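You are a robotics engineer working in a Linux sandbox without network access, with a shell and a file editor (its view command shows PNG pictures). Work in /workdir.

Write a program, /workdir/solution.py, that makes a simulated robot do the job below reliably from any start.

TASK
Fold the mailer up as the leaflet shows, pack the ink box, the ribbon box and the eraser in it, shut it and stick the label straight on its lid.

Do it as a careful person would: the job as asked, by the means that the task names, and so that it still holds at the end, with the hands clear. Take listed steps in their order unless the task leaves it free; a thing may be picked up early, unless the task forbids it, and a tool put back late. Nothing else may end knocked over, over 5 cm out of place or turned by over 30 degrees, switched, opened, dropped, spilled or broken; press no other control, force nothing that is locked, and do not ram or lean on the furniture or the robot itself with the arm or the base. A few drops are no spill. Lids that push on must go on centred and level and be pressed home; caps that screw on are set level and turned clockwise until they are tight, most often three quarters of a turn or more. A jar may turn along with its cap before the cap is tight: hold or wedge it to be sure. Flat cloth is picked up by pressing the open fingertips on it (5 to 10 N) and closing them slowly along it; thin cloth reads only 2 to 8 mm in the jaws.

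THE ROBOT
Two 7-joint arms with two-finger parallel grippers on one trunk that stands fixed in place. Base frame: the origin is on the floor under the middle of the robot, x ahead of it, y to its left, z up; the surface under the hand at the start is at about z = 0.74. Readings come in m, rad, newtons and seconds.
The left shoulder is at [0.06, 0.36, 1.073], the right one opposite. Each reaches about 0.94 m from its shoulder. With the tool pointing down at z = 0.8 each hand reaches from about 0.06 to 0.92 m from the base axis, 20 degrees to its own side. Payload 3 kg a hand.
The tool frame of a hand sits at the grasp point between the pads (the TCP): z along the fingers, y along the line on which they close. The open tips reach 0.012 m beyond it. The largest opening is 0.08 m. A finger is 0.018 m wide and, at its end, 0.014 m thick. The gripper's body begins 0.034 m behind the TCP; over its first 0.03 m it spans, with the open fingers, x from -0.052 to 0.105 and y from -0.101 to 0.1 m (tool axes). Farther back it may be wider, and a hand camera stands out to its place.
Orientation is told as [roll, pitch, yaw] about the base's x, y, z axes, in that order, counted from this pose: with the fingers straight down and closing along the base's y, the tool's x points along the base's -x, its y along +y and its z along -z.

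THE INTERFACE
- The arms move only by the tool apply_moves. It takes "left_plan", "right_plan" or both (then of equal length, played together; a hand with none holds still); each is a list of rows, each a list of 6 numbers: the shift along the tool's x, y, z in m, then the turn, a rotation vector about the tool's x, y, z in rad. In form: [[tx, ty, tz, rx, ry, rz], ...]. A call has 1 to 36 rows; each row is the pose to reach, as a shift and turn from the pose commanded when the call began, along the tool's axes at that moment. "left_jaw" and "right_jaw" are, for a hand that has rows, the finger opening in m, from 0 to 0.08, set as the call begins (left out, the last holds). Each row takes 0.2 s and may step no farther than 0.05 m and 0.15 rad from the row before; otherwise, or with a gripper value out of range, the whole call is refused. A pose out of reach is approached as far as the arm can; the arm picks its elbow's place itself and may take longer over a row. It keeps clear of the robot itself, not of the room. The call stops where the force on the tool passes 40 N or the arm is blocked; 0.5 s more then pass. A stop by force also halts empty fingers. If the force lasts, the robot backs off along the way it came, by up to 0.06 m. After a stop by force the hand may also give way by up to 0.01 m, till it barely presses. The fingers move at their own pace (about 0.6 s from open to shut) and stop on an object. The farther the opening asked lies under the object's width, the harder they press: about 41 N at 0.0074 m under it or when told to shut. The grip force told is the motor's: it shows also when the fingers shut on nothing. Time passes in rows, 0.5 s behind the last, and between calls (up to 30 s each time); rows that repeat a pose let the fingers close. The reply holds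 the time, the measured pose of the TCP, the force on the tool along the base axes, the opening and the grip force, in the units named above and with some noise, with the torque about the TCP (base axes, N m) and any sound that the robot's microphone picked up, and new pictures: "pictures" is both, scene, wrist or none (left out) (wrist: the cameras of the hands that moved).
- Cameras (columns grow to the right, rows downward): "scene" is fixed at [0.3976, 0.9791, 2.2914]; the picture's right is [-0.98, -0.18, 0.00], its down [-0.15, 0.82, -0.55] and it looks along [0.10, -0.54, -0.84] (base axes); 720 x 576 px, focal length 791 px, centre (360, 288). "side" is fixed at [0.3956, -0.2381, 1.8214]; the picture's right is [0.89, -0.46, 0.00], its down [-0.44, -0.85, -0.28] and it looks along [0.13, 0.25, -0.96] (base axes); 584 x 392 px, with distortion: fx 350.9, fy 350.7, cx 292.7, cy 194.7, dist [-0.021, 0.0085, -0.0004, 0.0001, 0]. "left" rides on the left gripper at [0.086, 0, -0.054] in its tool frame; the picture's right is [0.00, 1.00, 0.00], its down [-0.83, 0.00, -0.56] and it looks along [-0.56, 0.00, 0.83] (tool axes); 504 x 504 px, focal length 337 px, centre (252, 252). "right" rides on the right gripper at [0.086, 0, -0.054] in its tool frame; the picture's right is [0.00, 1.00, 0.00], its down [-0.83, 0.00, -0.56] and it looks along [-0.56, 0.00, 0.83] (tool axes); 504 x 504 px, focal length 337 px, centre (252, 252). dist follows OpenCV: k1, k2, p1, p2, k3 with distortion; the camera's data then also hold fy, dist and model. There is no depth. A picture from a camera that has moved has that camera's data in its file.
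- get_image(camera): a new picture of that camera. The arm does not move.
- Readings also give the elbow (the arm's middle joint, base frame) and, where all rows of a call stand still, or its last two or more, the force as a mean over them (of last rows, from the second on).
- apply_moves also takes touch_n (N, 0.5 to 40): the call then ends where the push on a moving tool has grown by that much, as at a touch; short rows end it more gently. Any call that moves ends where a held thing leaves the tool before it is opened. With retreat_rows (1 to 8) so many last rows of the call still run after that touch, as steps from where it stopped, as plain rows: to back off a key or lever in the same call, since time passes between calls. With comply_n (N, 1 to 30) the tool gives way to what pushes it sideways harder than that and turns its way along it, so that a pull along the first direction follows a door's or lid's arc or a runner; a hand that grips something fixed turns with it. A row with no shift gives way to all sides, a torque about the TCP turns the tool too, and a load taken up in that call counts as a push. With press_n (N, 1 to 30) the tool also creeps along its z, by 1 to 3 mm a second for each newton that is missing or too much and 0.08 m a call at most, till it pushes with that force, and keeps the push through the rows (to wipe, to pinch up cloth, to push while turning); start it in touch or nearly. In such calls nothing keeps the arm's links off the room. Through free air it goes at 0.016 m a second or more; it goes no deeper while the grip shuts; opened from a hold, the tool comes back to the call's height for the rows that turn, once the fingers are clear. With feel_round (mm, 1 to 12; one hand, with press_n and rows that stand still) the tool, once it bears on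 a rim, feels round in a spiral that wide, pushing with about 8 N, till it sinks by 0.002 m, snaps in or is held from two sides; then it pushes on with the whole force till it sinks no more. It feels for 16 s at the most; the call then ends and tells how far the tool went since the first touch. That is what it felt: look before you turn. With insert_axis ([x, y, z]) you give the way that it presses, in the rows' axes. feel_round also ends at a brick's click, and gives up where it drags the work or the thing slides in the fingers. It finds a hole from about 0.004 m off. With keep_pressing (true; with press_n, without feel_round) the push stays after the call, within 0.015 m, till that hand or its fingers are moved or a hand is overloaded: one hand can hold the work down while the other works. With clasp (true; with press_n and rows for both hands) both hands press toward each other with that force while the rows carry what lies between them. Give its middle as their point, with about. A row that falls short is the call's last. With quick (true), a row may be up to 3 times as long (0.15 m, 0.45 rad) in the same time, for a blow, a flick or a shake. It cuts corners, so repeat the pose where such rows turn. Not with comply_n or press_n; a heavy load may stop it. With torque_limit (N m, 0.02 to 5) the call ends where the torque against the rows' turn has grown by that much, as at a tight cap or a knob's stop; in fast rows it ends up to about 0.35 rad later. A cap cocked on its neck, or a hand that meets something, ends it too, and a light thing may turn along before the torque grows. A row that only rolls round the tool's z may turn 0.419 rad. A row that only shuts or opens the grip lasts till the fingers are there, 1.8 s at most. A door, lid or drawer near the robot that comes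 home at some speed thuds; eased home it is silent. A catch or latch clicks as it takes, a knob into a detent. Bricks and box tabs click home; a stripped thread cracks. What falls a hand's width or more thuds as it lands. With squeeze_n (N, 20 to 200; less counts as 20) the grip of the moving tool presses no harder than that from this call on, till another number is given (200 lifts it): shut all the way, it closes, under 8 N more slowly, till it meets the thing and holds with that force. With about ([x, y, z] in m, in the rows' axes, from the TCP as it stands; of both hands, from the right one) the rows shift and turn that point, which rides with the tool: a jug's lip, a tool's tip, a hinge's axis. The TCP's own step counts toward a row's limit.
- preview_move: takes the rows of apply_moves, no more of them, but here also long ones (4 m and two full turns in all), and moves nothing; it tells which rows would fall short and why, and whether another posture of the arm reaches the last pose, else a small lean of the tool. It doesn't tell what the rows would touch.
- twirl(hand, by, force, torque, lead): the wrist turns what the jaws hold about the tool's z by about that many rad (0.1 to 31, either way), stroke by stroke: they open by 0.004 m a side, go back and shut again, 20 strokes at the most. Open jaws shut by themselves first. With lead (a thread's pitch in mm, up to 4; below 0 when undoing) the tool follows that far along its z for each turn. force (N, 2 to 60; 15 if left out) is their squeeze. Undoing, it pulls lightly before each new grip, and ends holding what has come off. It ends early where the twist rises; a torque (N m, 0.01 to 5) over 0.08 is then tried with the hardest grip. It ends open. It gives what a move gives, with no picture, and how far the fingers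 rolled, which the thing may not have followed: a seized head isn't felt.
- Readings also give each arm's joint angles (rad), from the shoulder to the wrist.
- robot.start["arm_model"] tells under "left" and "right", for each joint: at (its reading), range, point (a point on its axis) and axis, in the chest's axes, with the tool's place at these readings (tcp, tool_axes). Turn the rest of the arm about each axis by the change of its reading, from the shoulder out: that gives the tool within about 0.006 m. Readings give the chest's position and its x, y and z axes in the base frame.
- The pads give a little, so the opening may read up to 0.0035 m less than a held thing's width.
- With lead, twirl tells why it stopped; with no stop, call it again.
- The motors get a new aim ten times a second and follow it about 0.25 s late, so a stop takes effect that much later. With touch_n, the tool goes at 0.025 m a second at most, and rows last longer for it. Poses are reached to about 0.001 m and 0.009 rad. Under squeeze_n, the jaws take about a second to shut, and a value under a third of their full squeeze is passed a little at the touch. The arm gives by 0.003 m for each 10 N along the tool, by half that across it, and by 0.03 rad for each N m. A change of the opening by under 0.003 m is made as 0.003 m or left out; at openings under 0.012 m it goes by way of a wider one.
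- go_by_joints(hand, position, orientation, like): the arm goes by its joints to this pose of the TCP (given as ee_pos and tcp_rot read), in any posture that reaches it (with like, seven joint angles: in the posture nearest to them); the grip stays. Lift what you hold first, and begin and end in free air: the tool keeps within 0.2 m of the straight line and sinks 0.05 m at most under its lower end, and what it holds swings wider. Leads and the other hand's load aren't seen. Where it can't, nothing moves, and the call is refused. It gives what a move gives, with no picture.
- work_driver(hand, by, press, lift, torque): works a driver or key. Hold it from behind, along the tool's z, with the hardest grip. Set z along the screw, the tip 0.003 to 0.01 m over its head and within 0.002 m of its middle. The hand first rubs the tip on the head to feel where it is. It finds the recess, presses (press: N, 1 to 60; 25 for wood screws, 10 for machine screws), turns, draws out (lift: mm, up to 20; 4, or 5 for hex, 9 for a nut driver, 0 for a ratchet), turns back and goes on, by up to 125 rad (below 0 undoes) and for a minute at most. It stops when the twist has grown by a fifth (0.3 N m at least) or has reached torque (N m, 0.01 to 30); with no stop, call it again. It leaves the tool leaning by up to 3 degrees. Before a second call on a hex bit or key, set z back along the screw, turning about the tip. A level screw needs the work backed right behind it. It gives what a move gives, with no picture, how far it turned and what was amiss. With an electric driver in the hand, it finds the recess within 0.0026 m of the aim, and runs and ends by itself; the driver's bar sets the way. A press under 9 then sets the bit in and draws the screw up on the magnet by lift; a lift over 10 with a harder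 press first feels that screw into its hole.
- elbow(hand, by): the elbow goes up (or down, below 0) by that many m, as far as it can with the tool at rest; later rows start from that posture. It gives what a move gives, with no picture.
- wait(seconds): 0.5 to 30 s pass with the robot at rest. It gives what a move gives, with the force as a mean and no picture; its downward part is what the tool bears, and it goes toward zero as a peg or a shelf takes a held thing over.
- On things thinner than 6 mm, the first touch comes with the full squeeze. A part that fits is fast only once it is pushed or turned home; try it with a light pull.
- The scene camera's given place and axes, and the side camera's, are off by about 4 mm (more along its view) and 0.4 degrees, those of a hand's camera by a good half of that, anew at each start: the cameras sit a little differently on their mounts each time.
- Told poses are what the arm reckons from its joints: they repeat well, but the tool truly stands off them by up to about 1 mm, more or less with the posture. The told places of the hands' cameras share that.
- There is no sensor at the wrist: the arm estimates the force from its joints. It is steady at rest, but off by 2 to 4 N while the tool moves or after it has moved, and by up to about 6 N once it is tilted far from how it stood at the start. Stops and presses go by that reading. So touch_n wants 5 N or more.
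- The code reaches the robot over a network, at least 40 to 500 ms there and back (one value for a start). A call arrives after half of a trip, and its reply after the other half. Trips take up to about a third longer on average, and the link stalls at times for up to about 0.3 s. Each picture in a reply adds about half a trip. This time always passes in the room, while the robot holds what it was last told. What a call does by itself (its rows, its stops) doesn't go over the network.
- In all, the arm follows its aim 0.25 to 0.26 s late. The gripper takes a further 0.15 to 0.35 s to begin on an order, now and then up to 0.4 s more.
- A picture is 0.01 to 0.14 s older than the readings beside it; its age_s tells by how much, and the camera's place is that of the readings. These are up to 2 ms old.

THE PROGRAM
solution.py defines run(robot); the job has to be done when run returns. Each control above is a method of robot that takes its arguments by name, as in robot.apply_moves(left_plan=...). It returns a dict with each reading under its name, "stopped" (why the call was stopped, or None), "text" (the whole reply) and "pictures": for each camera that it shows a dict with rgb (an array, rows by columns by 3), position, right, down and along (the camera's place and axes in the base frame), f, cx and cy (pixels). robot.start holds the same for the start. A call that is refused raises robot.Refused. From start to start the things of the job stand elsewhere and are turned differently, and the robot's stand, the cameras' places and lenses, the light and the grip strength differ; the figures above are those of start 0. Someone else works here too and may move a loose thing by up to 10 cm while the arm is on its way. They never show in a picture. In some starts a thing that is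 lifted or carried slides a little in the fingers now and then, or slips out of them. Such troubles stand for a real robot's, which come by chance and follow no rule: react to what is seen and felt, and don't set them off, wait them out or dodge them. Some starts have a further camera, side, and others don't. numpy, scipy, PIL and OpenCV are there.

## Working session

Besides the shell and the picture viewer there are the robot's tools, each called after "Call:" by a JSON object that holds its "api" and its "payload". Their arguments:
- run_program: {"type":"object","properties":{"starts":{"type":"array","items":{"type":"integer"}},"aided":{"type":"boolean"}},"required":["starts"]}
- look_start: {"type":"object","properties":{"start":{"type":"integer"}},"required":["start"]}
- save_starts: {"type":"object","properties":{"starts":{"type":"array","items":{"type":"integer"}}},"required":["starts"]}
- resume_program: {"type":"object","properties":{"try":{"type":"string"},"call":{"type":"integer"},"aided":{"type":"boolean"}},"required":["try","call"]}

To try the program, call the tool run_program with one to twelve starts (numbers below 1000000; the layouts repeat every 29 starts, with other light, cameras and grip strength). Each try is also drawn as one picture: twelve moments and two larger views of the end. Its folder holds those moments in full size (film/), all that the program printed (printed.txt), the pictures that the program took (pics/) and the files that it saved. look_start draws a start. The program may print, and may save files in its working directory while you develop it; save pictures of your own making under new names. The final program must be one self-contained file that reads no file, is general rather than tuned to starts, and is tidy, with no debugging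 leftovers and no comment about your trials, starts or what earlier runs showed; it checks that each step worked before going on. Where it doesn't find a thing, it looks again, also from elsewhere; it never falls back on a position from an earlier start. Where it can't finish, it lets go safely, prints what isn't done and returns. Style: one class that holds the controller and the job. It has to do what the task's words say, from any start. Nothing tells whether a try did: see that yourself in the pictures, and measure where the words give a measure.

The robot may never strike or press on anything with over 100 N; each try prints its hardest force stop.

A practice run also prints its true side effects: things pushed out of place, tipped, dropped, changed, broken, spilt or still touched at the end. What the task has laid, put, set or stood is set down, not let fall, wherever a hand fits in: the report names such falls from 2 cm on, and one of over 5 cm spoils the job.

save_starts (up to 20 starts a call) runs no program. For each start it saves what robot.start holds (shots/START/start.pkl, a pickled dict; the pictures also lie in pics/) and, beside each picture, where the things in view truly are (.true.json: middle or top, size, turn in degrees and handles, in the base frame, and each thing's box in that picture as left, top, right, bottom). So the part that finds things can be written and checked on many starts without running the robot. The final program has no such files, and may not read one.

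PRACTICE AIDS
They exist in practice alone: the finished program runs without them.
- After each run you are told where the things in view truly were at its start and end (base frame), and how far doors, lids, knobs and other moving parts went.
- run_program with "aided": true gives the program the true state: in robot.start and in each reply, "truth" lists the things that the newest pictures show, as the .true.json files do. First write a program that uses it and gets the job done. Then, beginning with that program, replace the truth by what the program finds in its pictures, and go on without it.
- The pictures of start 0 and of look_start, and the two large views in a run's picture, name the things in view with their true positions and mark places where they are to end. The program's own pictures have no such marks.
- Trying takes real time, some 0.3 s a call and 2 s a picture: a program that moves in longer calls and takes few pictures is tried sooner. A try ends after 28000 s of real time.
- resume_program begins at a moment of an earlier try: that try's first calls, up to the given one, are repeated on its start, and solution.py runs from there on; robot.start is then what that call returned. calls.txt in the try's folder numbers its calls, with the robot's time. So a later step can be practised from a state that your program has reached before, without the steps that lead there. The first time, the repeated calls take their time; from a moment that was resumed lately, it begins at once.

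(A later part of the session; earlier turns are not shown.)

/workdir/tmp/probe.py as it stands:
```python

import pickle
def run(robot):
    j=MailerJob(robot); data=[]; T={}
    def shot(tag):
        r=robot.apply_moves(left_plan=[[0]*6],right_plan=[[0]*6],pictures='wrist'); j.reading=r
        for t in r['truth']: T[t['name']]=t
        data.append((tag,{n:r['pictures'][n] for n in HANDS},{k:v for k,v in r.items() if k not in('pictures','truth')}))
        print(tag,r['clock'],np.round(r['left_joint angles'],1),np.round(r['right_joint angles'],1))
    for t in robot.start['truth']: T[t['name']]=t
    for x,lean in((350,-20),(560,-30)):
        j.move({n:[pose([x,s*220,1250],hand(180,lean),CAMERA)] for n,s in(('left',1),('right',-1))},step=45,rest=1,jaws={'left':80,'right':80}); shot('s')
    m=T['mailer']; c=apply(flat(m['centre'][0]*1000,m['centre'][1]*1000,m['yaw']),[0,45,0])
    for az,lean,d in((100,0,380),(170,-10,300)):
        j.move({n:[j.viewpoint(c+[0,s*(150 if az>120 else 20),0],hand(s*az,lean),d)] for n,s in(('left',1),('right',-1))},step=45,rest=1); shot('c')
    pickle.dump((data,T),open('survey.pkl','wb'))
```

```bash
cd /workdir; sed -n 140,420p src/e_fold.py
```

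```text
            floor, radius = self.bite('right', edge, (0, 1, 0), 56, 8)
            self.go('right', *[edge(*polar(radius, angle) + (0, floor)) for angle in range(4, 37, 4)], rest=0)
            self.go('right', *[edge(distance, floor + radius * sin(36)) for distance in (56, 70)], step=4)
        self.go('right', face(75, 30), face(62, floor + 2))
        arc = [face(54 * cos(angle), floor + max(2, 54 * sin(angle) - 9), np.interp(angle, [25, 65], [0, 15]))
               for angle in range(10, 66, 5)]
        self.go('right', *arc, step=6)
        arc = [face(*polar(np.interp(angle, [70, 100, 140], [46, 38, 28]), angle, 1.5) + (0, 1.5), 20)
               for angle in range(72, 140, 6)]
        self.go('right', *arc, step=10, rest=2)
        self.go('right', *arc[::-2], face(60, 90, 10))
        self.lift('left', 100)

    def raise_back(self):
        """Lifts the lid by the tuck flap's edge until lid and back wall stay off the table."""
        self.lead('right')

        def edge(distance, height):
            return pose([-25, 51.5 + distance, height], hand(-90), (9, 0, 0))

        def about_lid(angle, radius):
            return edge(*polar(radius, angle) + (56.8, floor))

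        def beneath(angle, radius, drop):
            return edge(radius * cos(angle), max(3, radius * sin(angle) - drop))

        self.approach(self.other, pose([-100, 240, 130], hand(-90)), jaw=0)
        self.approach(self.main, pose([22, -15, 100], hand(-90)), jaw=80)
        self.go(self.main, pose([22, -15, 14], hand(-90)))
        self.hold_down(self.main, 20)
        self.go(self.other, edge(213, 100), edge(213, 60))
        if self.angle['lid'] + self.angle['back'] < 5:
            floor, radius = self.bite(self.other, edge, (0, -1, 0), 206.5, 6)
            radius -= 56.8
            self.go(self.other, *[about_lid(angle, radius - angle / 40)
                                  for angle in (1, 2, 3, *range(4, 37, 2))], rest=0)
            self.go(self.other, *[about_lid(angle, radius + (36 - angle) / 3) for angle in range(34, 5, -3)],
                    edge(215, 12), step=20)
        self.go(self.other, edge(213, 6), edge(211, 3), edge(206, 3), step=3)
        self.go(self.other, *[beneath(angle, np.interp(angle, [15, 30, 55], [205, 206.5, 208]), 17.5)
                              for angle in (5, 6, 8, 10, 12, 14, 16, 18, 21, 24, 27, 30, 35, 40, 45, 50, 55)])
        self.go(self.other, *[beneath(angle, 210, 22) for angle in range(55, 24, -5)], edge(215, 60),
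                pose([-70, 0, 20]) @ edge(215, 60))
        self.lift(self.main, 90)

    def fold_back(self):
        """Swings the lid over the base, which creases the back wall."""
        self.raise_back()

        def finger(distance, height, azimuth=-45):
            return pose([-40, 51.5 + distance, height], hand(azimuth), (9, 14, 0))

        self.hold_flap(self.main, 12)
        self.go(self.other, finger(215, 50, -90), finger(212, 25, -90))
        self.go(self.other, *[finger(*polar(207, angle) - (0, 32), np.interp(angle, [35, 70], [-90, -45]))
                              for angle in range(18, 81, 5)])
        arc = [finger(*polar(174, angle, 1.5) + (0, 1.5)) for angle in (85, 92, 100, 110, 120, 130, 138, 145, 152, 157)]
        self.go(self.other, *arc, step=15, rest=2)
        self.go(self.other, *arc[::-2], finger(*polar(174, 70)), finger(*polar(174, 60)), finger(120, 230))
        self.lift(self.main, 90)
        self.angle['lid'] = 18

    def crease_front(self):
        """Presses the front wall almost flat on the base, so that it will stand upright by itself."""
        self.lead('right')

        def face(angle):
            distance, height = polar(46, angle, 1.5)
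            return pose([-30, -51.5 - distance, 1.5 + height], hand(-90, np.interp(angle, [45, 125], [-10, 5])),
                        (-9, 0, 0))

        above = pose([-30, -105, 100], hand(-90, -10))
        self.approach(self.other, above, height=190, jaw=0)
        self.hold_flap(self.main)
        self.go(self.other, above, *map(face, range(45, 141, 5)), step=10, rest=2)
        for angle in (148, 154, 158, 161, 164, 167):
            self.go(self.other, face(angle), step=2, rest=2)
            if self.tip(self.other)[2] < 24.3 or np.linalg.norm(self.force(self.other)) > 30:
                break
        self.go(self.other, *map(face, range(150, 59, -10)), above)
        self.lift(self.main, 90)
        self.angle.update({'front': 86, 'left front ear': -20, 'right front ear': -20})

    def fold_ears(self, side):
        """Creases both ears of one side inward while the other hand holds the opposite side flap down."""
        if self.angle['front'] < 78 and max(self.angle[f'{name} front ear'] for name in HANDS) < 20:
            self.crease_front()
        self.lead(side)
        sweep = (0, 15, 30, 45, 60, 75, 90, 105, 120, 135, 145)

        def back_ear(angle):
            turn = (rot('x', np.interp(angle, [0, 90], [0, 5])) @ rot('y', np.interp(angle, [15, 60, 90], [30, 10, 0]))
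                    @ hand(-min(angle, 90)))
            x, y = polar(np.interp(angle, [0, 90, 145], [24, 27, 28]), angle, 1.5)
            start = max(78, 60 + 40 * cos(self.angle['back']))
            return pose([90 + x, np.interp(angle, [0, 30, 90, 135], [start, 62, 60, 61]) - y,
                         np.interp(angle, [0, 45, 90, 120], [28, 30, 25, 21])], turn, (-9, -25, 0))

        def front_ear(angle, lean=0):
            azimuth = np.interp(angle, [30, 90], [-135, -90])
            x, y = polar(np.interp(angle, [0, 90, 145], [30, 32, 36]), angle, 1.5 + 9 * abs(sin(angle - azimuth)))
            return pose([90 + x, y - 54, 20], rot('x', -lean) @ hand(azimuth), (0, -35, 0))

        self.approach(self.main, pose([200, 90, 200], hand(-20, 10)), height=190, jaw=50)
        self.hold_flap(self.other)
        self.go(self.main, *[pose(shift) @ back_ear(0) for shift in ((70, 0, 60), (40, 0, 8), (15, 0, 2), (0, 0, 0))])
        self.go(self.main, *map(back_ear, sweep), step=8, rest=2)
        self.go(self.main, back_ear(120), pose([10, -10, 10]) @ back_ear(105),
                pose([90, -5, 90], hand(-90, 8)), step=15)
        self.go(self.main, *[pose([0, -12 - 45 * cos(self.angle['front']), rise]) @ front_ear(-15, rise / 10)
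                             for rise in (70, 15, 0)], jaw=70)
        self.go(self.main, *map(front_ear, (-15, *sweep)), step=8, rest=2)
        self.go(self.main, front_ear(120), pose([10, 0, 10]) @ front_ear(90),
                pose([15, 0, 70]) @ front_ear(90), step=15)
        self.lift(self.other, 90)

    def pinch_front(self, name, y, z, jaw, press, ahead=0):
        """Comes down astride the front wall at the hand's own end, pinches it upright, slides it `ahead` and presses it
        onto the table. The hand leans outward only at the bottom, so that the wrist stays on its own side."""
        sign = 1 if name == self.main else -1

        def over(y, z, lean=0):
            return pose([66 * sign, y, z], hand(90 - 90 * sign, lean))

        self.approach(name, over(y, 110), height=195, jaw=jaw)
        if self.go(name, over(y, z + 38), step=15, rest=0) or self.go(name, over(y, z), step=5, touch_n=8):
            raise RuntimeError('the mailer is not where it was seen')
        self.go(name, over(-51.5, z, 8), jaw=0, step=3, rest=5)
        if not 0.8 < 1000 * self.reading[name + '_opening'] < 4.5:
            raise RuntimeError('the front wall was not caught')
        self.base = pose([ahead, 0, 0]) @ self.base
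        self.go(name, over(-51.5, z, 8), over(-51.5, z - press, 8), step=2, rest=2)

    def fold_inner(self):
        """Lifts the inner wall by its edge and folds it back onto the outer wall."""
        def edge(distance, height, y=-22):
            return pose([153.7 + distance, y, height], hand(-90), (0, 16, 0))

        self.fly(self.main, edge(64, 80), edge(64, 30), jaw=4)
        floor, radius = self.bite(self.main, edge, (-1, 0, 0), 56.3, 8)
        self.go(self.main, *[edge(*polar(radius, angle) + (0, floor)) for angle in range(3, 52, 3)],
                *[edge(*polar(radius + (51 - angle) / 4, angle) + (0, floor)) for angle in range(48, 11, -4)],
                edge(66, 10), edge(62, 3))
        self.go(self.main, *[edge(54 * cos(angle), max(3, floor + 54 * sin(angle) - 9))
                             for angle in range(10, 71, 5)], step=6)
        self.go(self.main, *[edge(*polar(np.interp(angle, [70, 120], [42, 48]), angle, 3) + (-1.5, 5),
                                  np.interp(angle, [80, 130], [-22, 0])) for angle in range(76, 173, 6)], rest=2)
        self.go(self.main, *[pose([x, 0, z], hand(-90)) for x, z in ((135, 32), (158, 52), (180, 62), (182, 80))])

    @staticmethod
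    def astride(x, z, roll, at=(0, 0, 0), lean=-12):
        """A pose with the jaws across the side wall, rolled outward."""
        return pose([x, -15, z], rot('y', roll) @ hand(-90, lean), at)

    def lift_outer(self):
        """Raises the outer wall by the inner one, far enough for it to stay off the table."""
        def pinched(angle):
            roll = np.interp(angle, [10, 70], [0, 14])
            return self.astride(*polar(63.8, angle) + polar(20.5, 90 + roll) + (93.3, 1.5), -roll)

        self.go(self.main, *[self.astride(160, z, 0) for z in (80, 79, 78, 60, 35, 25, 22)], jaw=40)
        self.go(self.main, self.astride(157, 22, 0), jaw=0, rest=4)
        self.go(self.main, *map(pinched, range(4, 77, 4)))
        self.go(self.main, self.astride(113, 83, -14, (0, -10, 0)), jaw=20, rest=3)
        self.go(self.main, self.astride(140, 84, 0, (0, -25, 0)), jaw=80, step=8)

    def push_outer(self):
        """Pushes the outer wall upright with one finger, brings the other one down behind the inner wall, and ends with
        the palm over the ridge."""
        def pad(x, z, roll, gap=80, lean=-12):
            return self.astride(x, z, roll, (0, -gap / 2, 0), lean)

        upright = polar(49, 88) + (93.3, 1.5)
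        self.go(self.main, pad(160, 70, 20), pad(160, 40, 35), pad(150, 23, 35), jaw=80, step=12)
        self.go(self.main, *[pad(*polar(49, angle) + (93.3, 1.5), 35) for angle in range(28, 90, 4)])
        for gap in (70, 63, 56, 50):
            self.go(self.main, pad(*upright, 36, gap), jaw=gap, step=1.5, rest=2)
        self.go(self.main, pad(95, 44, 30, 46, -6), pad(95, 30, 26, 46, -6), pad(94, 21, 24, 46, -6), jaw=46,
                step=5, rest=3)

    def palm(self, *path, **options):
        """Moves the main hand's palm over the ridge; each step is (x, z, roll)."""
        self.go(self.main, *[self.astride(*step, (0, 0, -47), -6) for step in path], step=1.5, turn=2, **options)

    def steady_back(self):
        """The main hand keeps the mailer down while the other one goes round and pushes the back wall upright."""
        self.palm((92, 66, 24), (91, 62, 23), rest=2)
        self.go(self.other, pose([-66, -51.5, 24], hand(180, 8)), jaw=30, rest=4)
        self.go(self.other, pose([-66, -50, 40], hand(180)), pose([-66, -47, 63], hand(180)))
        self.fly(self.other, pose([-66, -47, 75], hand(180)), pose([-120, -50, 90], hand(180)),
                 pose([-230, 0, 130], hand(170, 8)), pose([-230, 140, 130], hand(120, 15)),
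                 pose([-85, 160, 85], hand(90, 35)), pose([-85, 115, 46], hand(90, 35)), jaw=80, rest=0)
        self.go(self.other, pose([-85, 62, 46], hand(90, 35)), step=6, rest=2)

    def latch(self, x):
        """With the ridge flipped over at x, draws the inner wall in and presses its tab into the base's slot; the jaws
        ease off if it binds. At the first side the other hand drives the back wall on, as a slanting ear would jam."""
        for dx, z, gap in ((-4, 61, 24), (-1, 64, 16), (0, 66, 12), (0, 66, 8)):
            self.palm((x + dx, z, 0), jaw=gap, rest=3)
        if not self.holds(self.main, 9):
            raise RuntimeError('the side wall did not fold over the ears')
        for z in (60, 57, 55, 53, 51, 49.5):
            self.palm((x, z, 0), rest=3, jaw=13 if self.force(self.main)[2] > 23 else None)
            if self.main == 'right' and 'click' not in self.reading['text']:
                self.nudge(self.other, (0, -2.5, 0), step=1.5, rest=2)
            if 'click' in self.reading['text']:
                self.mark('click')
                break
            if self.force(self.main)[2] > 28 and self.jaw[self.main] == 13:
                break
        self.palm((x, 58, 0), jaw=30, rest=4)
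        self.palm((x, 54, 0), rest=2)

    def tip_lid_back(self):
        """The other hand bends the lid backward, out of the wrists' way."""
        def finger(angle):
            y, z = polar(125, 90 - angle, -16)
            return pose([-60, 53 + y, 58 + z], hand(180))

        self.fly(self.other, pose([-85, 115, 46], hand(90, 35)), pose([-85, 160, 85], hand(90, 35)),
                 pose([-220, 140, 190], hand(130, 15)), pose([-200, -15, 190], hand(180)),
                 pose([-60, -15, 190], hand(180)), jaw=0)
        self.go(self.other, *map(finger, range(-10, 71, 10)))
        self.fly(self.other, *map(finger, range(60, -1, -20)), pose([-160, 0, 190], hand(180)))

    def fold_side(self, side):
        """Rolls a side flap over the ears and latches it, from as far as it has come."""
        self.lead(side)
        outer, ridge, inner = (self.angle[f'{side} {part}'] for part in ('outer', 'ridge', 'inner'))
        tightest = self.placed(pose([225, -22, 43], hand(-90)))
        self.approach(side, pose([215, -22, 110], hand(-90)), height=190, jaw=4)
        self.pinch_front(self.other, -51.5 - 25 * cos(self.angle['front']), 24, jaw=70, press=6,
                         ahead=(self.roomy(side, tightest) - tightest)[0, 3])
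        if outer < 20 and ridge + inner < 60:
            self.fold_inner()
        if outer < 20 or outer + ridge + inner < 100:
            self.lift_outer()
        self.push_outer()
        if side == 'right':
            self.steady_back()
            self.palm((85, 61.5, 21), (79, 60, 10), (72, 57, 0), (67, 54, 0), (68, 54, 0), rest=2)
            self.latch(72)
            self.base = self.base @ pose([self.tip(side)[0] - 90, 0, 0])
            self.tip_lid_back()
            self.angle.update({'front': 91.5, 'back': 90, 'lid': -28})
        else:
            self.palm((92, 66, 24), (91, 61, 22), (87, 60, 10), (84, 57, 0), (82, 54, 0), rest=2)
            self.latch(90)
            self.let_go(self.other, 40)
        self.lift(side, 80)

    def side_latched(self, side):
        walls = [f'{side} {part}' for part in ('outer', 'ridge', 'inner')]
        latched = dict(zip(walls, (90, 88, 92)))
        sprung = [(0, 0, 0), (0, 0, 25), (0, 0, 80), (35, 0, 76), (50, 0, 76), (55, 25, 76), (55, 50, 76)]
        if self.inspect(latched, ['lid', 'tuck'], [dict(zip(walls, angles)) for angles in sprung]) > 20:
            self.fit(self.look(), ['front', 'back', 'lid'] * (side == 'right'))
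            return False
        self.angle.update({**latched, 'front': 91.5, 'back': 90, f'{side} front ear': 90, f'{side} back ear': 90})
        return True
```

```bash
cd /workdir; cat dev/mk.sh; cat dev/wrap.py; cat src/g_job.py; ls runs/158_start390/pics | tail -20 | tr '\n' ' '; ls runs | tail -30 | tr '\n' ' '
```

```text
#!/bin/bash
# usage: mk.sh 'python body of run(robot)'
cd /workdir; (cat src/*.py | sed '/^def run(robot)/,$d'; cat dev/stub.py dev/probe.py; echo "def run(robot):"; echo "$1" | sed 's/^/    /') > solution.py; python3 -m pyflakes solution.py 2>/dev/null; python3 -m py_compile solution.py
import glob,ast,re
def scan(text,stack):
    """yields (index, open-bracket columns) at break candidates of one line"""
    out=[]; q=None; st=list(stack)
    for i,c in enumerate(text):
        if q:
            if c==q: q=None
            continue
        if c in '\'"': q=c
        elif c in '([{': st.append(i+1)
        elif c in ')]}': st and st.pop()
        elif c==' ' and st and text[:i].strip():
            if text[i+1:].startswith(('for ','if ')) and ' else ' not in text[i:]: out.append((i,list(st),0))
            elif text[i-1]==',' and not re.search(r'\bfor [^\[\]]*$',re.sub(r'for .*? in ','',text[:i])): out.append((i,list(st),0.5))
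    return out,st
def joined(): return ''.join(open(f).read() for f in sorted(glob.glob('/workdir/src/*.py')))
before=ast.dump(ast.parse(joined()))
for f in sorted(glob.glob('/workdir/src/*.py')):
    res=[]; stack=[]; doc=False
    for line in open(f).read().split('\n'):
        if doc or '"""' in line or line.strip().startswith('#'):
            doc^=line.count('"""')==1; res.append(line); continue
        cands,after=scan(line,stack)
        if len(line)>120 and 'self.mark(' not in line:
            ok=[(len(st)+pen+(1.2 if st[-1]+len(line)-i-1<st[-1]+10 else 0)+(2 if i<len(line)-len(line.lstrip())+30 else 0)-i/1000,i,st) for i,st,pen in cands if i<=120 and st[-1]+len(line)-i-1<=120]
            if ok:
                _,i,st=min(ok); new=' '*st[-1]+line[i+1:]; res.append(line[:i]); print(line[:i]); print(new); line=new; _,after=scan(new,st)
            else: print('!!',f[-12:],line)
        res.append(line); stack=after
    open(f,'w').write('\n'.join(res))
assert before==ast.dump(ast.parse(joined()))

    # ---------------------------------------------------------------- the job

    def ensure(self, step, check, tries=4):
        """Does a step, and does it again until the check finds that it has worked."""
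        for _ in range(tries):
            self.attempt(step)
            if self.persist(check):
                return
        raise RuntimeError('the step did not work')

    def attempt(self, action):
        """Does something that may fail."""
        try:
            action()
        except RuntimeError as trouble:
            self.recover(trouble)

    def persist(self, action):
        """What the action returns, after a second go if there was trouble."""
        try:
            return action()
        except RuntimeError as trouble:
            self.recover(trouble)
        return action()

    def prepare(self):
        self.make_room()
        if not (self.persist(self.calibrate) or self.calibrate()):
            raise RuntimeError('the blank does not look as it should')

    def raise_walls(self):
        flaps, ears = ['lid', 'tuck'], ['left front ear', 'right front ear']
        self.ensure(self.fold_front, lambda: self.inspect({'front': 68}) < 20)
        self.ensure(self.fold_back, lambda: self.inspect({'back': 60}, ['front', *flaps]) < 15)
        self.ensure(self.crease_front, lambda: self.inspect({'front': 86}, ['back', *flaps, *ears]) < 7)

    def turn_ears_in(self):
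        for side in HANDS:
            ears = {f'{side} front ear': 75, f'{side} back ear': 75}
            self.ensure(lambda: self.fold_ears(side), lambda: self.inspect(ears, ['front', 'back', 'lid', 'tuck']) < 14)

    def roll_sides(self):
        for side in ('right', 'left'):
            self.ensure(lambda: self.fold_side(side), lambda: self.side_latched(side))

    def pack_items(self):
        for item in ITEMS:
            for _ in range(5):
                self.attempt(lambda: self.pack(item))
                self.persist(lambda: self.locate(item))
                if self.seated(item):
                    break
            if not self.in_tray(item):
                raise RuntimeError(f'the {item} could not be packed')
        self.persist(lambda: self.inspect({}, ['lid', 'tuck']))

    def shut_lid(self):
        flaps = {'left wing': 95, 'right wing': 95, 'tuck': 54}
        self.ensure(self.fold_lid_flaps, lambda: self.inspect(flaps, ['lid']) < 12 and len(self.creased) == 2)
        self.ensure(self.shut, lambda: self.inspect({'lid': 90}) < 10)
        if self.ajar:
            raise RuntimeError('something keeps the lid from going home')

    def stick_label(self):
        self.ensure(self.peel_label, self.label_held, tries=5)
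        self.attempt(self.lay_label)
        self.ensure(self.rub_label, self.labelled, tries=2)

    def work(self):
        """Does the whole job, or as much of it as can be done."""
        steps = [self.prepare, self.raise_walls, self.turn_ears_in, self.roll_sides, self.pack_items, self.shut_lid,
                 self.stick_label]
        try:
            while steps:
                steps[0]()
                steps.pop(0)
            for name in HANDS:
                self.withdraw(name)
        except (RuntimeError, ValueError, self.robot.Refused) as trouble:
            self.recover(trouble)
        print('not done: ' + ', '.join(step.__name__.replace('_', ' ') for step in steps) if steps else 'done')


def run(robot):
    MailerJob(robot).work()
465_left.json 465_left.png 465_right.json 465_right.png 468_left.json 468_left.png 468_right.json 468_right.png 473_left.json 473_left.png 473_right.json 473_right.png 476_left.json 476_left.png 476_right.json 476_right.png 482_left.json 482_left.png 482_right.json 482_right.png 149_start380 149_start381 149_start382 149_start383 149_start384 149_start385 149_start386 149_start387 149_start388 149_start401 150_start384 151_start384 152_start384 153_start384 154_start384 155_start384 156_start384 157_start384 158_start389 158_start390 158_start391 158_start392 158_start393 158_start394 158_start395 158_start396 158_start397 158_start398 158_start399 158_start413  closed box
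```

```bash
cd /workdir; cat src/b_motion.py
```

```text
    # ---------------------------------------------------------------- moving

    def measured(self, name):
        turn = Rotation.from_euler('xyz', self.reading[name + '_tcp_rot']).as_matrix() @ hand(180)
        return pose(1000 * np.array(self.reading[name + '_ee_pos']), turn, (0, 0, -TIP))

    def rows(self, name, poses):
        """The poses as rows of apply_moves."""
        shift = pose([0, 0, -TIP])
        start = np.linalg.inv(self.aim[name] @ shift)
        steps = [start @ target @ shift for target in poses]
        return [[*(step[:3, 3] / 1000).tolist(), *Rotation.from_matrix(step[:3, :3]).as_rotvec().tolist()]
                for step in steps]

    def subdivide(self, paths, step, turn):
        """Paths of equal length whose rows are at most `step` mm and `turn` degrees apart."""
        legs = max(len(path) for path in paths.values())
        paths = {name: [self.aim[name], *path, *[path[-1]] * (legs - len(path))] for name, path in paths.items()}
        result = {name: [] for name in paths}
        for leg in range(legs):
            ends = {name: (path[leg], path[leg + 1]) for name, path in paths.items()}
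            turns = {name: Rotation.from_matrix(a[:3, :3].T @ b[:3, :3]) for name, (a, b) in ends.items()}
            count = max(max(np.linalg.norm(b[:3, 3] - a[:3, 3]) / step, np.degrees(turns[name].magnitude()) / turn)
                        for name, (a, b) in ends.items())
            count = int(np.ceil(count - 1e-6))
            for name, (a, b) in ends.items():
                for part in np.arange(1, count + 1) / count:
                    result[name].append(pose(a[:3, 3] + part * (b[:3, 3] - a[:3, 3]),
                                             a[:3, :3] @ (turns[name] ** part).as_matrix()))
        return result

    def move(self, paths, step=30, turn=7, rest=1, jaw=None, patient=True, **options):
        """Takes the hands through their poses. Returns whether a touch that was asked for ended it.
        Card that slips under a finger gives a jolt that stops both arms; after one such stop they go on."""
        paths = {name: path + [paths[name][-1]] * (rest + (not path))
                 for name, path in self.subdivide(paths, step, turn).items()}
        orders = {}
        for name in paths:
            if jaw not in (None, self.jaw.get(name)):
                self.jaw[name], orders[name + '_jaw'] = jaw, jaw / 1000
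        while any(paths.values()):
            plans = {name: self.rows(name, path[:22]) for name, path in paths.items()}
            count = len(next(iter(plans.values())))
            self.reading = self.robot.apply_moves(**{name + '_plan': rows for name, rows in plans.items()},
                                                  **orders, **options)
            stop = self.reading['stopped']
            if not stop and 'out of reach' not in self.reading['text']:
                orders = {}
                self.aim.update({name: path[count - 1] for name, path in paths.items()})
                paths = {name: path[count:] for name, path in paths.items()}
                continue
            before, self.aim = self.aim, {name: self.measured(name) for name in HANDS}
            if orders:
                self.jaw.update(dict.fromkeys(paths))
            if not stop:
                raise RuntimeError('a pose is out of reach')
            if 'as was asked' in stop:
                return True
            if 'left the tool' not in stop:
                if not patient or max(np.linalg.norm(self.reading[name + '_wrist_force']) for name in HANDS) > 25:
                    raise RuntimeError(stop)
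                patient = False
            for name in before.keys() - paths.keys():
                if np.linalg.norm((before[name] - self.aim[name])[:3, 3]) > 2:
                    self.move({name: [before[name]]}, step=3, patient=False)
            row = re.search(r'row (\d+)', stop)
            count = max(int(row.group(1)) - 2, 0) if row else count - 1
            return self.move({name: path[count:] for name, path in paths.items()}, step, turn, 4, jaw, patient,
                             **options)
        return False

    def settle(self, targets, **options):
        """Moves through free air and takes up what the hands stand off their aim."""
        self.move({name: [target] for name, target in targets.items()}, step=20, rest=2, **options)
        self.aim.update({name: self.measured(name) for name in targets})

    @staticmethod
    def twist(name, target):
        """The hand's heading, counted outward from straight ahead, in the range that its wrist can turn through."""
        side = np.cross(target[:3, 1], [0, 0, -1])
        return wrap(-SIGN[name] * np.degrees(np.arctan2(side[1], side[0])) - 125) + 125

    @staticmethod
    def wrist_room(name, target):
        """How much nearer to the shoulder the wrist could come in this pose."""
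        offset = apply(target, (0, 0, -WRIST)) - SHOULDER[name]
        along = offset @ target[:3, 2]
        return np.hypot(along, np.sqrt(offset @ offset - along ** 2) - 88) - 211

    def roomy(self, name, target):
        """The pose, shifted ahead as far as it takes to keep the wrist off the shoulder."""
        while self.wrist_room(name, target) < 8:
            target = pose([2, 0, 0]) @ target
        return target

    def glide(self, name, path, step=40, **options):
        """Moves a hand through free air, swerving from the path where that passes too near the shoulder."""
        cramped = [self.aim[name]] * int(self.wrist_room(name, self.aim[name]) < 0)
        way = [self.roomy(name, row) for row in cramped + self.subdivide({name: path}, step, 8)[name]]
        self.move({name: way or [self.aim[name]]}, step=1.2 * step, turn=8.1, **options)

    def travel(self, name, target, height=110, jaw=None):
        """Goes up, out to its own side, along while it turns the way round that the wrist allows, in and down.
        An arm that has wound itself up on the way is unwound high above the table."""
        start, sign, via = self.aim[name], SIGN[name], []
        twists = self.twist(name, start), self.twist(name, target)
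        if np.linalg.norm((target - start)[:2, 3]) > 25 or np.ptp(twists) > 20:
            first, last = (at_least(end, height) for end in (start, target))
            out, back = (pose([0, -sign * max(sign * (end - self.aim[PARTNER[name]])[1, 3] + 280, 0), 0]) @ end
                         for end in (first, last))
            halfway = [pose((out + back)[:3, 3] / 2, hand(-sign * np.mean(twists)))] * int(np.ptp(twists) > 140)
            aloft = pose([530, -sign * max(380, -sign * back[1, 3]), TABLE + 340], back[:3, :3])
            upright = back[2, 2] < -cos(32)
            try:
                self.glide(name, [first, out, *halfway, back], rest=0, jaw=jaw)
                wound = upright and (np.abs(self.reading[name + '_joint angles'])[[2, 4]] > (1.3, 2)).any()
                if wound:
                    self.glide(name, [at_least(back, 340), aloft], rest=0)
            except RuntimeError as trouble:
                lowest = 60 if 'at its end' in self.reading['text'] else 115
                wound = 'out of reach' in str(trouble) and self.aim[name][2, 3] > TABLE + lowest
                if not wound:
                    raise
            if wound:
                self.straighten(name, aloft)
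                self.glide(name, [at_least(back, 340), back], rest=0)
            elif upright:
                self.straighten(name)
            via = [last]
        self.glide(name, [*via, target], step=30, rest=2, jaw=jaw)
        self.aim[name] = self.measured(name)

    def in_turn(self, middle):
        """The hands in the order in which they can part: first the one that is farthest across the `middle` (y)."""
        return sorted(HANDS, key=lambda name: SIGN[name] * (middle - self.aim[name][1, 3]))

    def withdraw(self, name):
        side = -SIGN[name]
        self.travel(name, pose([480, side * (380 + max(side * self.base[1, 3], 0)), 1040], hand(180)), height=200)

    def straighten(self, name, goal=None):
        """Brings the elbow up and a little outward, away from the other arm. The hand stays or ends at `goal`."""
        target, joints = self.aim[name] if goal is None else goal, np.array(self.reading[name + '_joint angles'])
        x, y = (apply(target, (0, 0, -WRIST)) - SHOULDER[name])[:2]
        bearing = SIGN[name] * np.arctan2(y, x)
        like = np.array([bearing - 0.2, joints[1], 0.2, joints[3], 0, max(joints[5], 0.5),
                         np.radians(self.twist(name, target) - 180) + bearing])
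        if goal is None and abs(joints[2] - like[2]) < 0.25:
            return
        angles = Rotation.from_matrix(target[:3, :3] @ hand(180).T).as_euler('xyz')
        try:
            self.reading = self.robot.go_by_joints(hand=name, position=(apply(target, (0, 0, -TIP)) / 1000).tolist(),
                                                   orientation=angles.tolist(), like=like.tolist())
        except self.robot.Refused:
            return
        self.aim[name] = self.measured(name)

    def recover(self, trouble):
        """After a step has failed: sets down what is carried, lets go and lifts both hands, last the one that holds
        the work down."""
        print('trouble:', trouble)
        self.aim = {name: self.measured(name) for name in HANDS}
        for name in sorted(HANDS, key=lambda name: self.reading[name + '_wrist_force'][2]):
            try:
                if self.reading[name + '_opening'] > 0.02 and self.jaw.get(name) == 0:
                    self.move({name: [raised(self.aim[name], TABLE + 5 - self.aim[name][2, 3])]}, step=5, touch_n=6)
                if self.aim[name][2, 3] < TABLE + 150:
                    self.let_go(name, 20)
            except RuntimeError as further:
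                print('trouble:', further)

    def viewpoint(self, target, turn, distance):
        """The pose from which the hand's camera looks at `target`."""
        return pose(target, turn, CAMERA + distance * CAMERA_AXIS)
```

```bash
cd /workdir; cat dev/stub.py dev/probe.py | head -120; tail -5 runs/151_start384/solution.py; tail -12 runs/150_start384/solution.py; for s in 390 393 398; do ls runs/158_start$s/pics | grep -v json | tr '\n' ' ' | sed 's/.png//g; s/_left/L/g; s/_right/R/g; s/_scene/S/g; s/_side/s/g'; echo; done
```

```text
# ======================= dev stub
import os, pickle, time, sys, traceback
SH={'mailer front wall':'front','mailer back wall':'back','mailer lid':'lid','mailer tuck flap':'tuck'}
for s_ in HANDS:
    for a_,b_ in(('front ear','front ear'),('back ear','back ear'),('outer wall','outer'),('wall top','ridge'),('inner wall','inner'),('lid wing','wing')): SH[f'mailer {s_} {a_}']=f'{s_} {b_}'
def ab(n): return n if ' ' not in n else n[0].upper()+''.join(w[0] for w in n.split()[1:])
class Spy:
    def __init__(s,r):
        s.r=r; s.start=r.start; s.Refused=r.Refused; s.n=0; s.T={}; s.now={}; s.job=None; s.f=open('log.txt','w'); s.up(r.start)
    def up(s,r):
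        if 'truth' in r:
            s.now={t['name']:t for t in r['truth']}; s.moved=''
            for n in('mailer','label feeder',*ITEMS):
                if n in s.now and n in s.T:
                    d=1e3*(np.array(s.now[n]['centre'])-s.T[n]['centre'])
                    if np.linalg.norm(d)>(3 if n=='label feeder' else 14): s.moved+=f" MOVED {n} {d.round()} {wrap(s.now[n]['yaw']-s.T[n]['yaw']):.0f}"
            s.T.update(s.now)
    def line(s,r,names=HANDS):
        j=s.job; o=''
        if 'left_ee_pos' not in r: return o
        B=np.eye(4) if j.base is None else np.linalg.inv(j.base)
        for h in names:
            R=Rotation.from_euler('xyz',r[h+'_tcp_rot']).as_matrix()@hand(180); p=apply(B,1e3*np.array(r[h+'_ee_pos'])+R[:,2]*TIP); F=B[:3,:3]@r.get(h+'_mean force',r[h+'_wrist_force'])
            o+=f" {h[0].upper()}({p[0]:.1f},{p[1]:.1f},{p[2]:.1f}) F({F[0]:.0f},{F[1]:.0f},{F[2]:.0f}) o{r[h+'_opening']*1e3:.1f}g{r[h+'_grasp_force']:.0f} q{r[h+'_joint angles'][2]:.1f},{r[h+'_joint angles'][4]:.1f},{r[h+'_joint angles'][5]:.1f}"
        m=s.now.get('mailer')
        if m and j.base is not None:
            p=apply(B,1e3*np.array(m['centre'])); o+=f" M({p[0]:.0f},{p[1]:.0f},{p[2]:.0f} y{wrap(m['yaw']-heading(j.base)):.0f} t{m['tilt']})"
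        t=s.now.get('label')
        if t and s.lab and j.label is not None:
            F=np.linalg.inv(j.label) if np.linalg.norm(1e3*np.array(t['centre'])-j.label[:3,3])<100 else B; p=apply(F,1e3*np.array(t['centre'])); o+=f" LAB({p[0]:.0f},{p[1]:.0f},{p[2]:.0f} y{wrap(t['yaw']+heading(F)):.0f} t{t['tilt']})"
        o+=' '+' '.join(f"{ab(SH[n])}={t['now']:.0f}" for n,t in sorted(s.now.items(),key=lambda x:SH.get(x[0],'')) if n in SH and abs(t['now'])>.7)
        o+=getattr(s,'moved','')
        if r.get('stopped'): o+=' STOP '+r['stopped'][:110]
        for l in r['text'].split('\n'):
            if any(w in l for w in('heard','short','leant','out of reach')): o+=' | '+l[:160]
        return o
    check=told=lab=both=False
    def margin(s,a):
        hs=[h for h in HANDS if h+'_plan' in a]; j=s.job
        if len(hs)!=1: return ''
        h=hs[0]; rows=np.array(a[h+'_plan']); A=j.aim[h]; d=apply(j.aim[PARTNER[h]],(0,0,-100))-apply(A,rows[-1,:3]*1000+(0,0,-100)); d[2]=0
        if np.linalg.norm(d)>420 or abs(rows[:,:3]).max()<.008: return ''
        d=A[:3,:3].T@d/np.linalg.norm(d); o=''
        for m in(24,12):
            t=s.r.preview_move(**{h+'_plan':(rows+[*d*m/1000,0,0,0]).tolist()})['text']; s.n+=1
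            if 'short by' not in t: break
            o=f' MARGIN<{m} '+re.search(r'row \d+: [^;]*',t).group(0)[:50]+f'/{len(rows)}'
        return o
    def __getattr__(s,k):
        fn=getattr(s.r,k)
        def call(**a):
            mg=s.margin(a) if k=='apply_moves' and s.check else ''
            r=fn(**a); s.n+=1; s.up(r); names=[h for h in HANDS if h+'_plan' in a or a.get('hand')==h]
            if k=='go_by_joints' and not s.told: s.told=True; s.f.write(r['text'][:300].replace('\n',' / ')+' ... '+r['text'][-200:].replace('\n',' / ')+'\n')
            fr=[f.name for f in traceback.extract_stack() if f.filename==__file__ or f.filename.endswith('solution.py')]
            fr=[f for f in fr if f not in('run','call','move','go','wrapped','<module>','ensure','<lambda>','work')]
            if s.both: names=HANDS
            s.f.write(f"[{s.n}] {r.get('clock',0):.0f}s {'.'.join(fr[-2:])}{s.line(r,names)}{mg}\n"); s.f.flush(); return r
        return call
def dev(robot,stages,resume=None,check=False):
    spy=Spy(robot); spy.check=check; j=MailerJob(spy); spy.job=j
    if resume:
        import glob
        S=pickle.load(open(glob.glob('/workdir/runs/%s/state_%d.pkl'%resume)[0],'rb')); j.__dict__.update({k:v for k,v in S.items() if v is not None}); spy.n=resume[1]
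    mf=open('marks.txt','w')
    sv=j.overview
    def overview(*a):
        V=sv(*a); pickle.dump(([{k:v for k,v in w.items() if k in('hand','told','f','cx','cy')} for w in V],spy.T),open('views_%d.pkl'%spy.n,'wb')); return V
    dv=j.develop
    def develop(name,pic):
        pickle.dump((name,pic,{k:v for k,v in j.reading.items() if k!='pictures'},{k:v for k,v in j.__dict__.items() if k in('base','angle','mount','grey','brown','items')},spy.now),open('look_%03d_%s.pkl'%(spy.n,name),'wb')); return dv(name,pic)
    j.develop=develop
    def mark(tag):
        pickle.dump({k:v for k,v in j.__dict__.items() if k not in('robot','reading') and not callable(v)},open('state_%d.pkl'%spy.n,'wb'))
        print(f'[{spy.n}] {j.reading["clock"]:.0f}s',tag,spy.line(j.reading,()),flush=True,file=mf)
    fl=j.find_label
    def find_label(): spy.lab=True; fl()
    j.find_label=find_label
    en=j.ensure
    def ensure(*a,**k): en(*a,**k); mark('ok')
    j.ensure=ensure
    j.mark=mark; j.spy=lambda: spy
    for st in stages:
        try: (st(j) if callable(st) else eval('j.'+st))
        except RuntimeError as e: print('FAILED',st,e); mark('fail'); break
        mark(st if isinstance(st,str) else st.__name__)
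def at323(j):
    j.lead('right'); j.spy().both=True; j.base=np.eye(4); P=j.placed(pose([-85,62,46],hand(90,35))); B=j.aim['left']@np.linalg.inv(P)
    R=j.placed(j.astride(91,62,23,(0,0,-47),-6)); yaw=heading(B); rz=flat(0,0,yaw)
    o=(j.aim['right'][:3,3]-apply(rz,R[:3,3])+j.aim['left'][:3,3]-apply(rz,P[:3,3]))/2; j.base=flat(o[0],o[1],yaw); print(j.base[:3,3],yaw)
    j.angle.update({'front':85,'back':60,'lid':22,**{f'{s} {e} ear':77 for s in HANDS for e in('front','back')}}); j.jaw={'left':80,'right':46}
    j.aim={'left':j.base@P,'right':j.base@R}
def rest323(j):
    j.palm((85, 61.5, 21), (79, 60, 10), (72, 57, 0), (67, 54, 0), (68, 54, 0), rest=2)
    j.latch(72)
def wrist_pics(robot):
    am=robot.apply_moves
    class W:
        def __getattr__(s,k): return getattr(robot,k)
        def apply_moves(s,**a): return am(**{'pictures':'both',**a})
    return W()
def at335(j):
    j.lead('right'); j.base=flat(384.4,23.9,-88.25)
    j.angle.update({'front':85,'back':60,'lid':22,**{f'{s} {e} ear':77 for s in HANDS for e in('front','back')}}); j.jaw={}
    j.recover('test')
    if j.persist(lambda: j.side_latched('right')): print('taken as latched')
    j.mark('seen')
ALL=['prepare()','raise_walls()','turn_ears_in()','roll_sides()','pack_items()','shut_lid()','stick_label()']
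def dropper(j):
    where={'ink box':-58,'ribbon box':48,'eraser':38}; c=j.carry; done=set(); pk=j.pack; cur=[None]
    def pack(i): cur[0]=i; pk(i)
    def carry(name,way):
        i=cur[0]
        if i in done: return c(name,way)
        done.add(i); p=way[2].copy(); p[0,3]=where[i]; c(name,[*way[:2],p]); j.go(name,p,jaw=ITEMS[i][1]+8,rest=4); j.go(name,p,jaw=0,rest=4); j.go(name,*way[2:])
    j.pack=pack; j.carry=carry
def crease(j): j.ensure(j.crease_front, lambda: j.inspect({'front': 86}, ['back','lid','tuck','left front ear','right front ear']) < 7)

    j.move({'left':[j.aim['left']]},jaw=14,rest=3); show('open')
    j.move({'left':[j.aim['left']]},jaw=0,rest=5); show('shut')
    j.move({'left':[j.aim['left']]},rest=4); show('wait')
def run(robot):
    dev(wrist_pics(robot),[at323,rest323])
import numpy as np
def run(robot):
    s=robot.start
    for h in('left','right'): print(h,s[h+'_ee_pos'],np.round(np.degrees(s[h+'_tcp_rot'])),s[h+'_wrist_force'],s[h+'_opening'])
    print(s.get('stopped'))
    T={}
    for c in('scene','right','left'):
        r=robot.get_image(camera=c); T.update({t['name']:t for t in r['truth']})
    print(T['mailer']['centre'],T['mailer']['yaw'],T['mailer']['tilt'],{n[7:]:round(t['now']) for n,t in T.items() if 'now' in t})
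000L 000R 000S 000s 006L 006R 012L 012R 021L 036L 052R 068L 068R 076L 076R 084L 084R 098L 098R 104L 104R 111L 116L 123R 128R 134L 134R 169L 169R 208L 208R 254L 254R 277L 277R 301L 301R 328L 328R 395L 395R 460L 460R 465L 465R 468L 468R 473L 473R 476L 476R 482L 482R 
000L 000R 000S 000s 006L 006R 012L 012R 020L 036L 036R 042L 042R 049L 049R 063L 063R 069L 069R 076L 081L 089R 094R 100L 100R 139L 139R 188L 188R 213L 213R 239L 239R 264L 264R 331L 331R 392L 392R 397L 397R 401L 401R 406L 406R 409L 409R 412L 412R 
000L 000R 000S 000s 006L 006R 012L 012R 021L 036L 051L 051R 058L 058R 066L 066R 084L 084R 090L 090R 097L 102L 109R 114R 120L 120R 158L 158R 208L 208R 233L 233R 260L 260R 286L 286R 355L 355R 418L 418R 423L 436L 450L 454L 468L 475R 488R 494L 494R 542L 542R 545L 545R 548L 548R 565L 565R 576L 576R 583R 602L 644L 644R 647L 647R 650L 650R 678L 678R 681L 681R 684L 684R 
```

```bash
cd /workdir; dev/mk.sh 'dev(robot,ALL[:4])'
```

```text
(no output)
```

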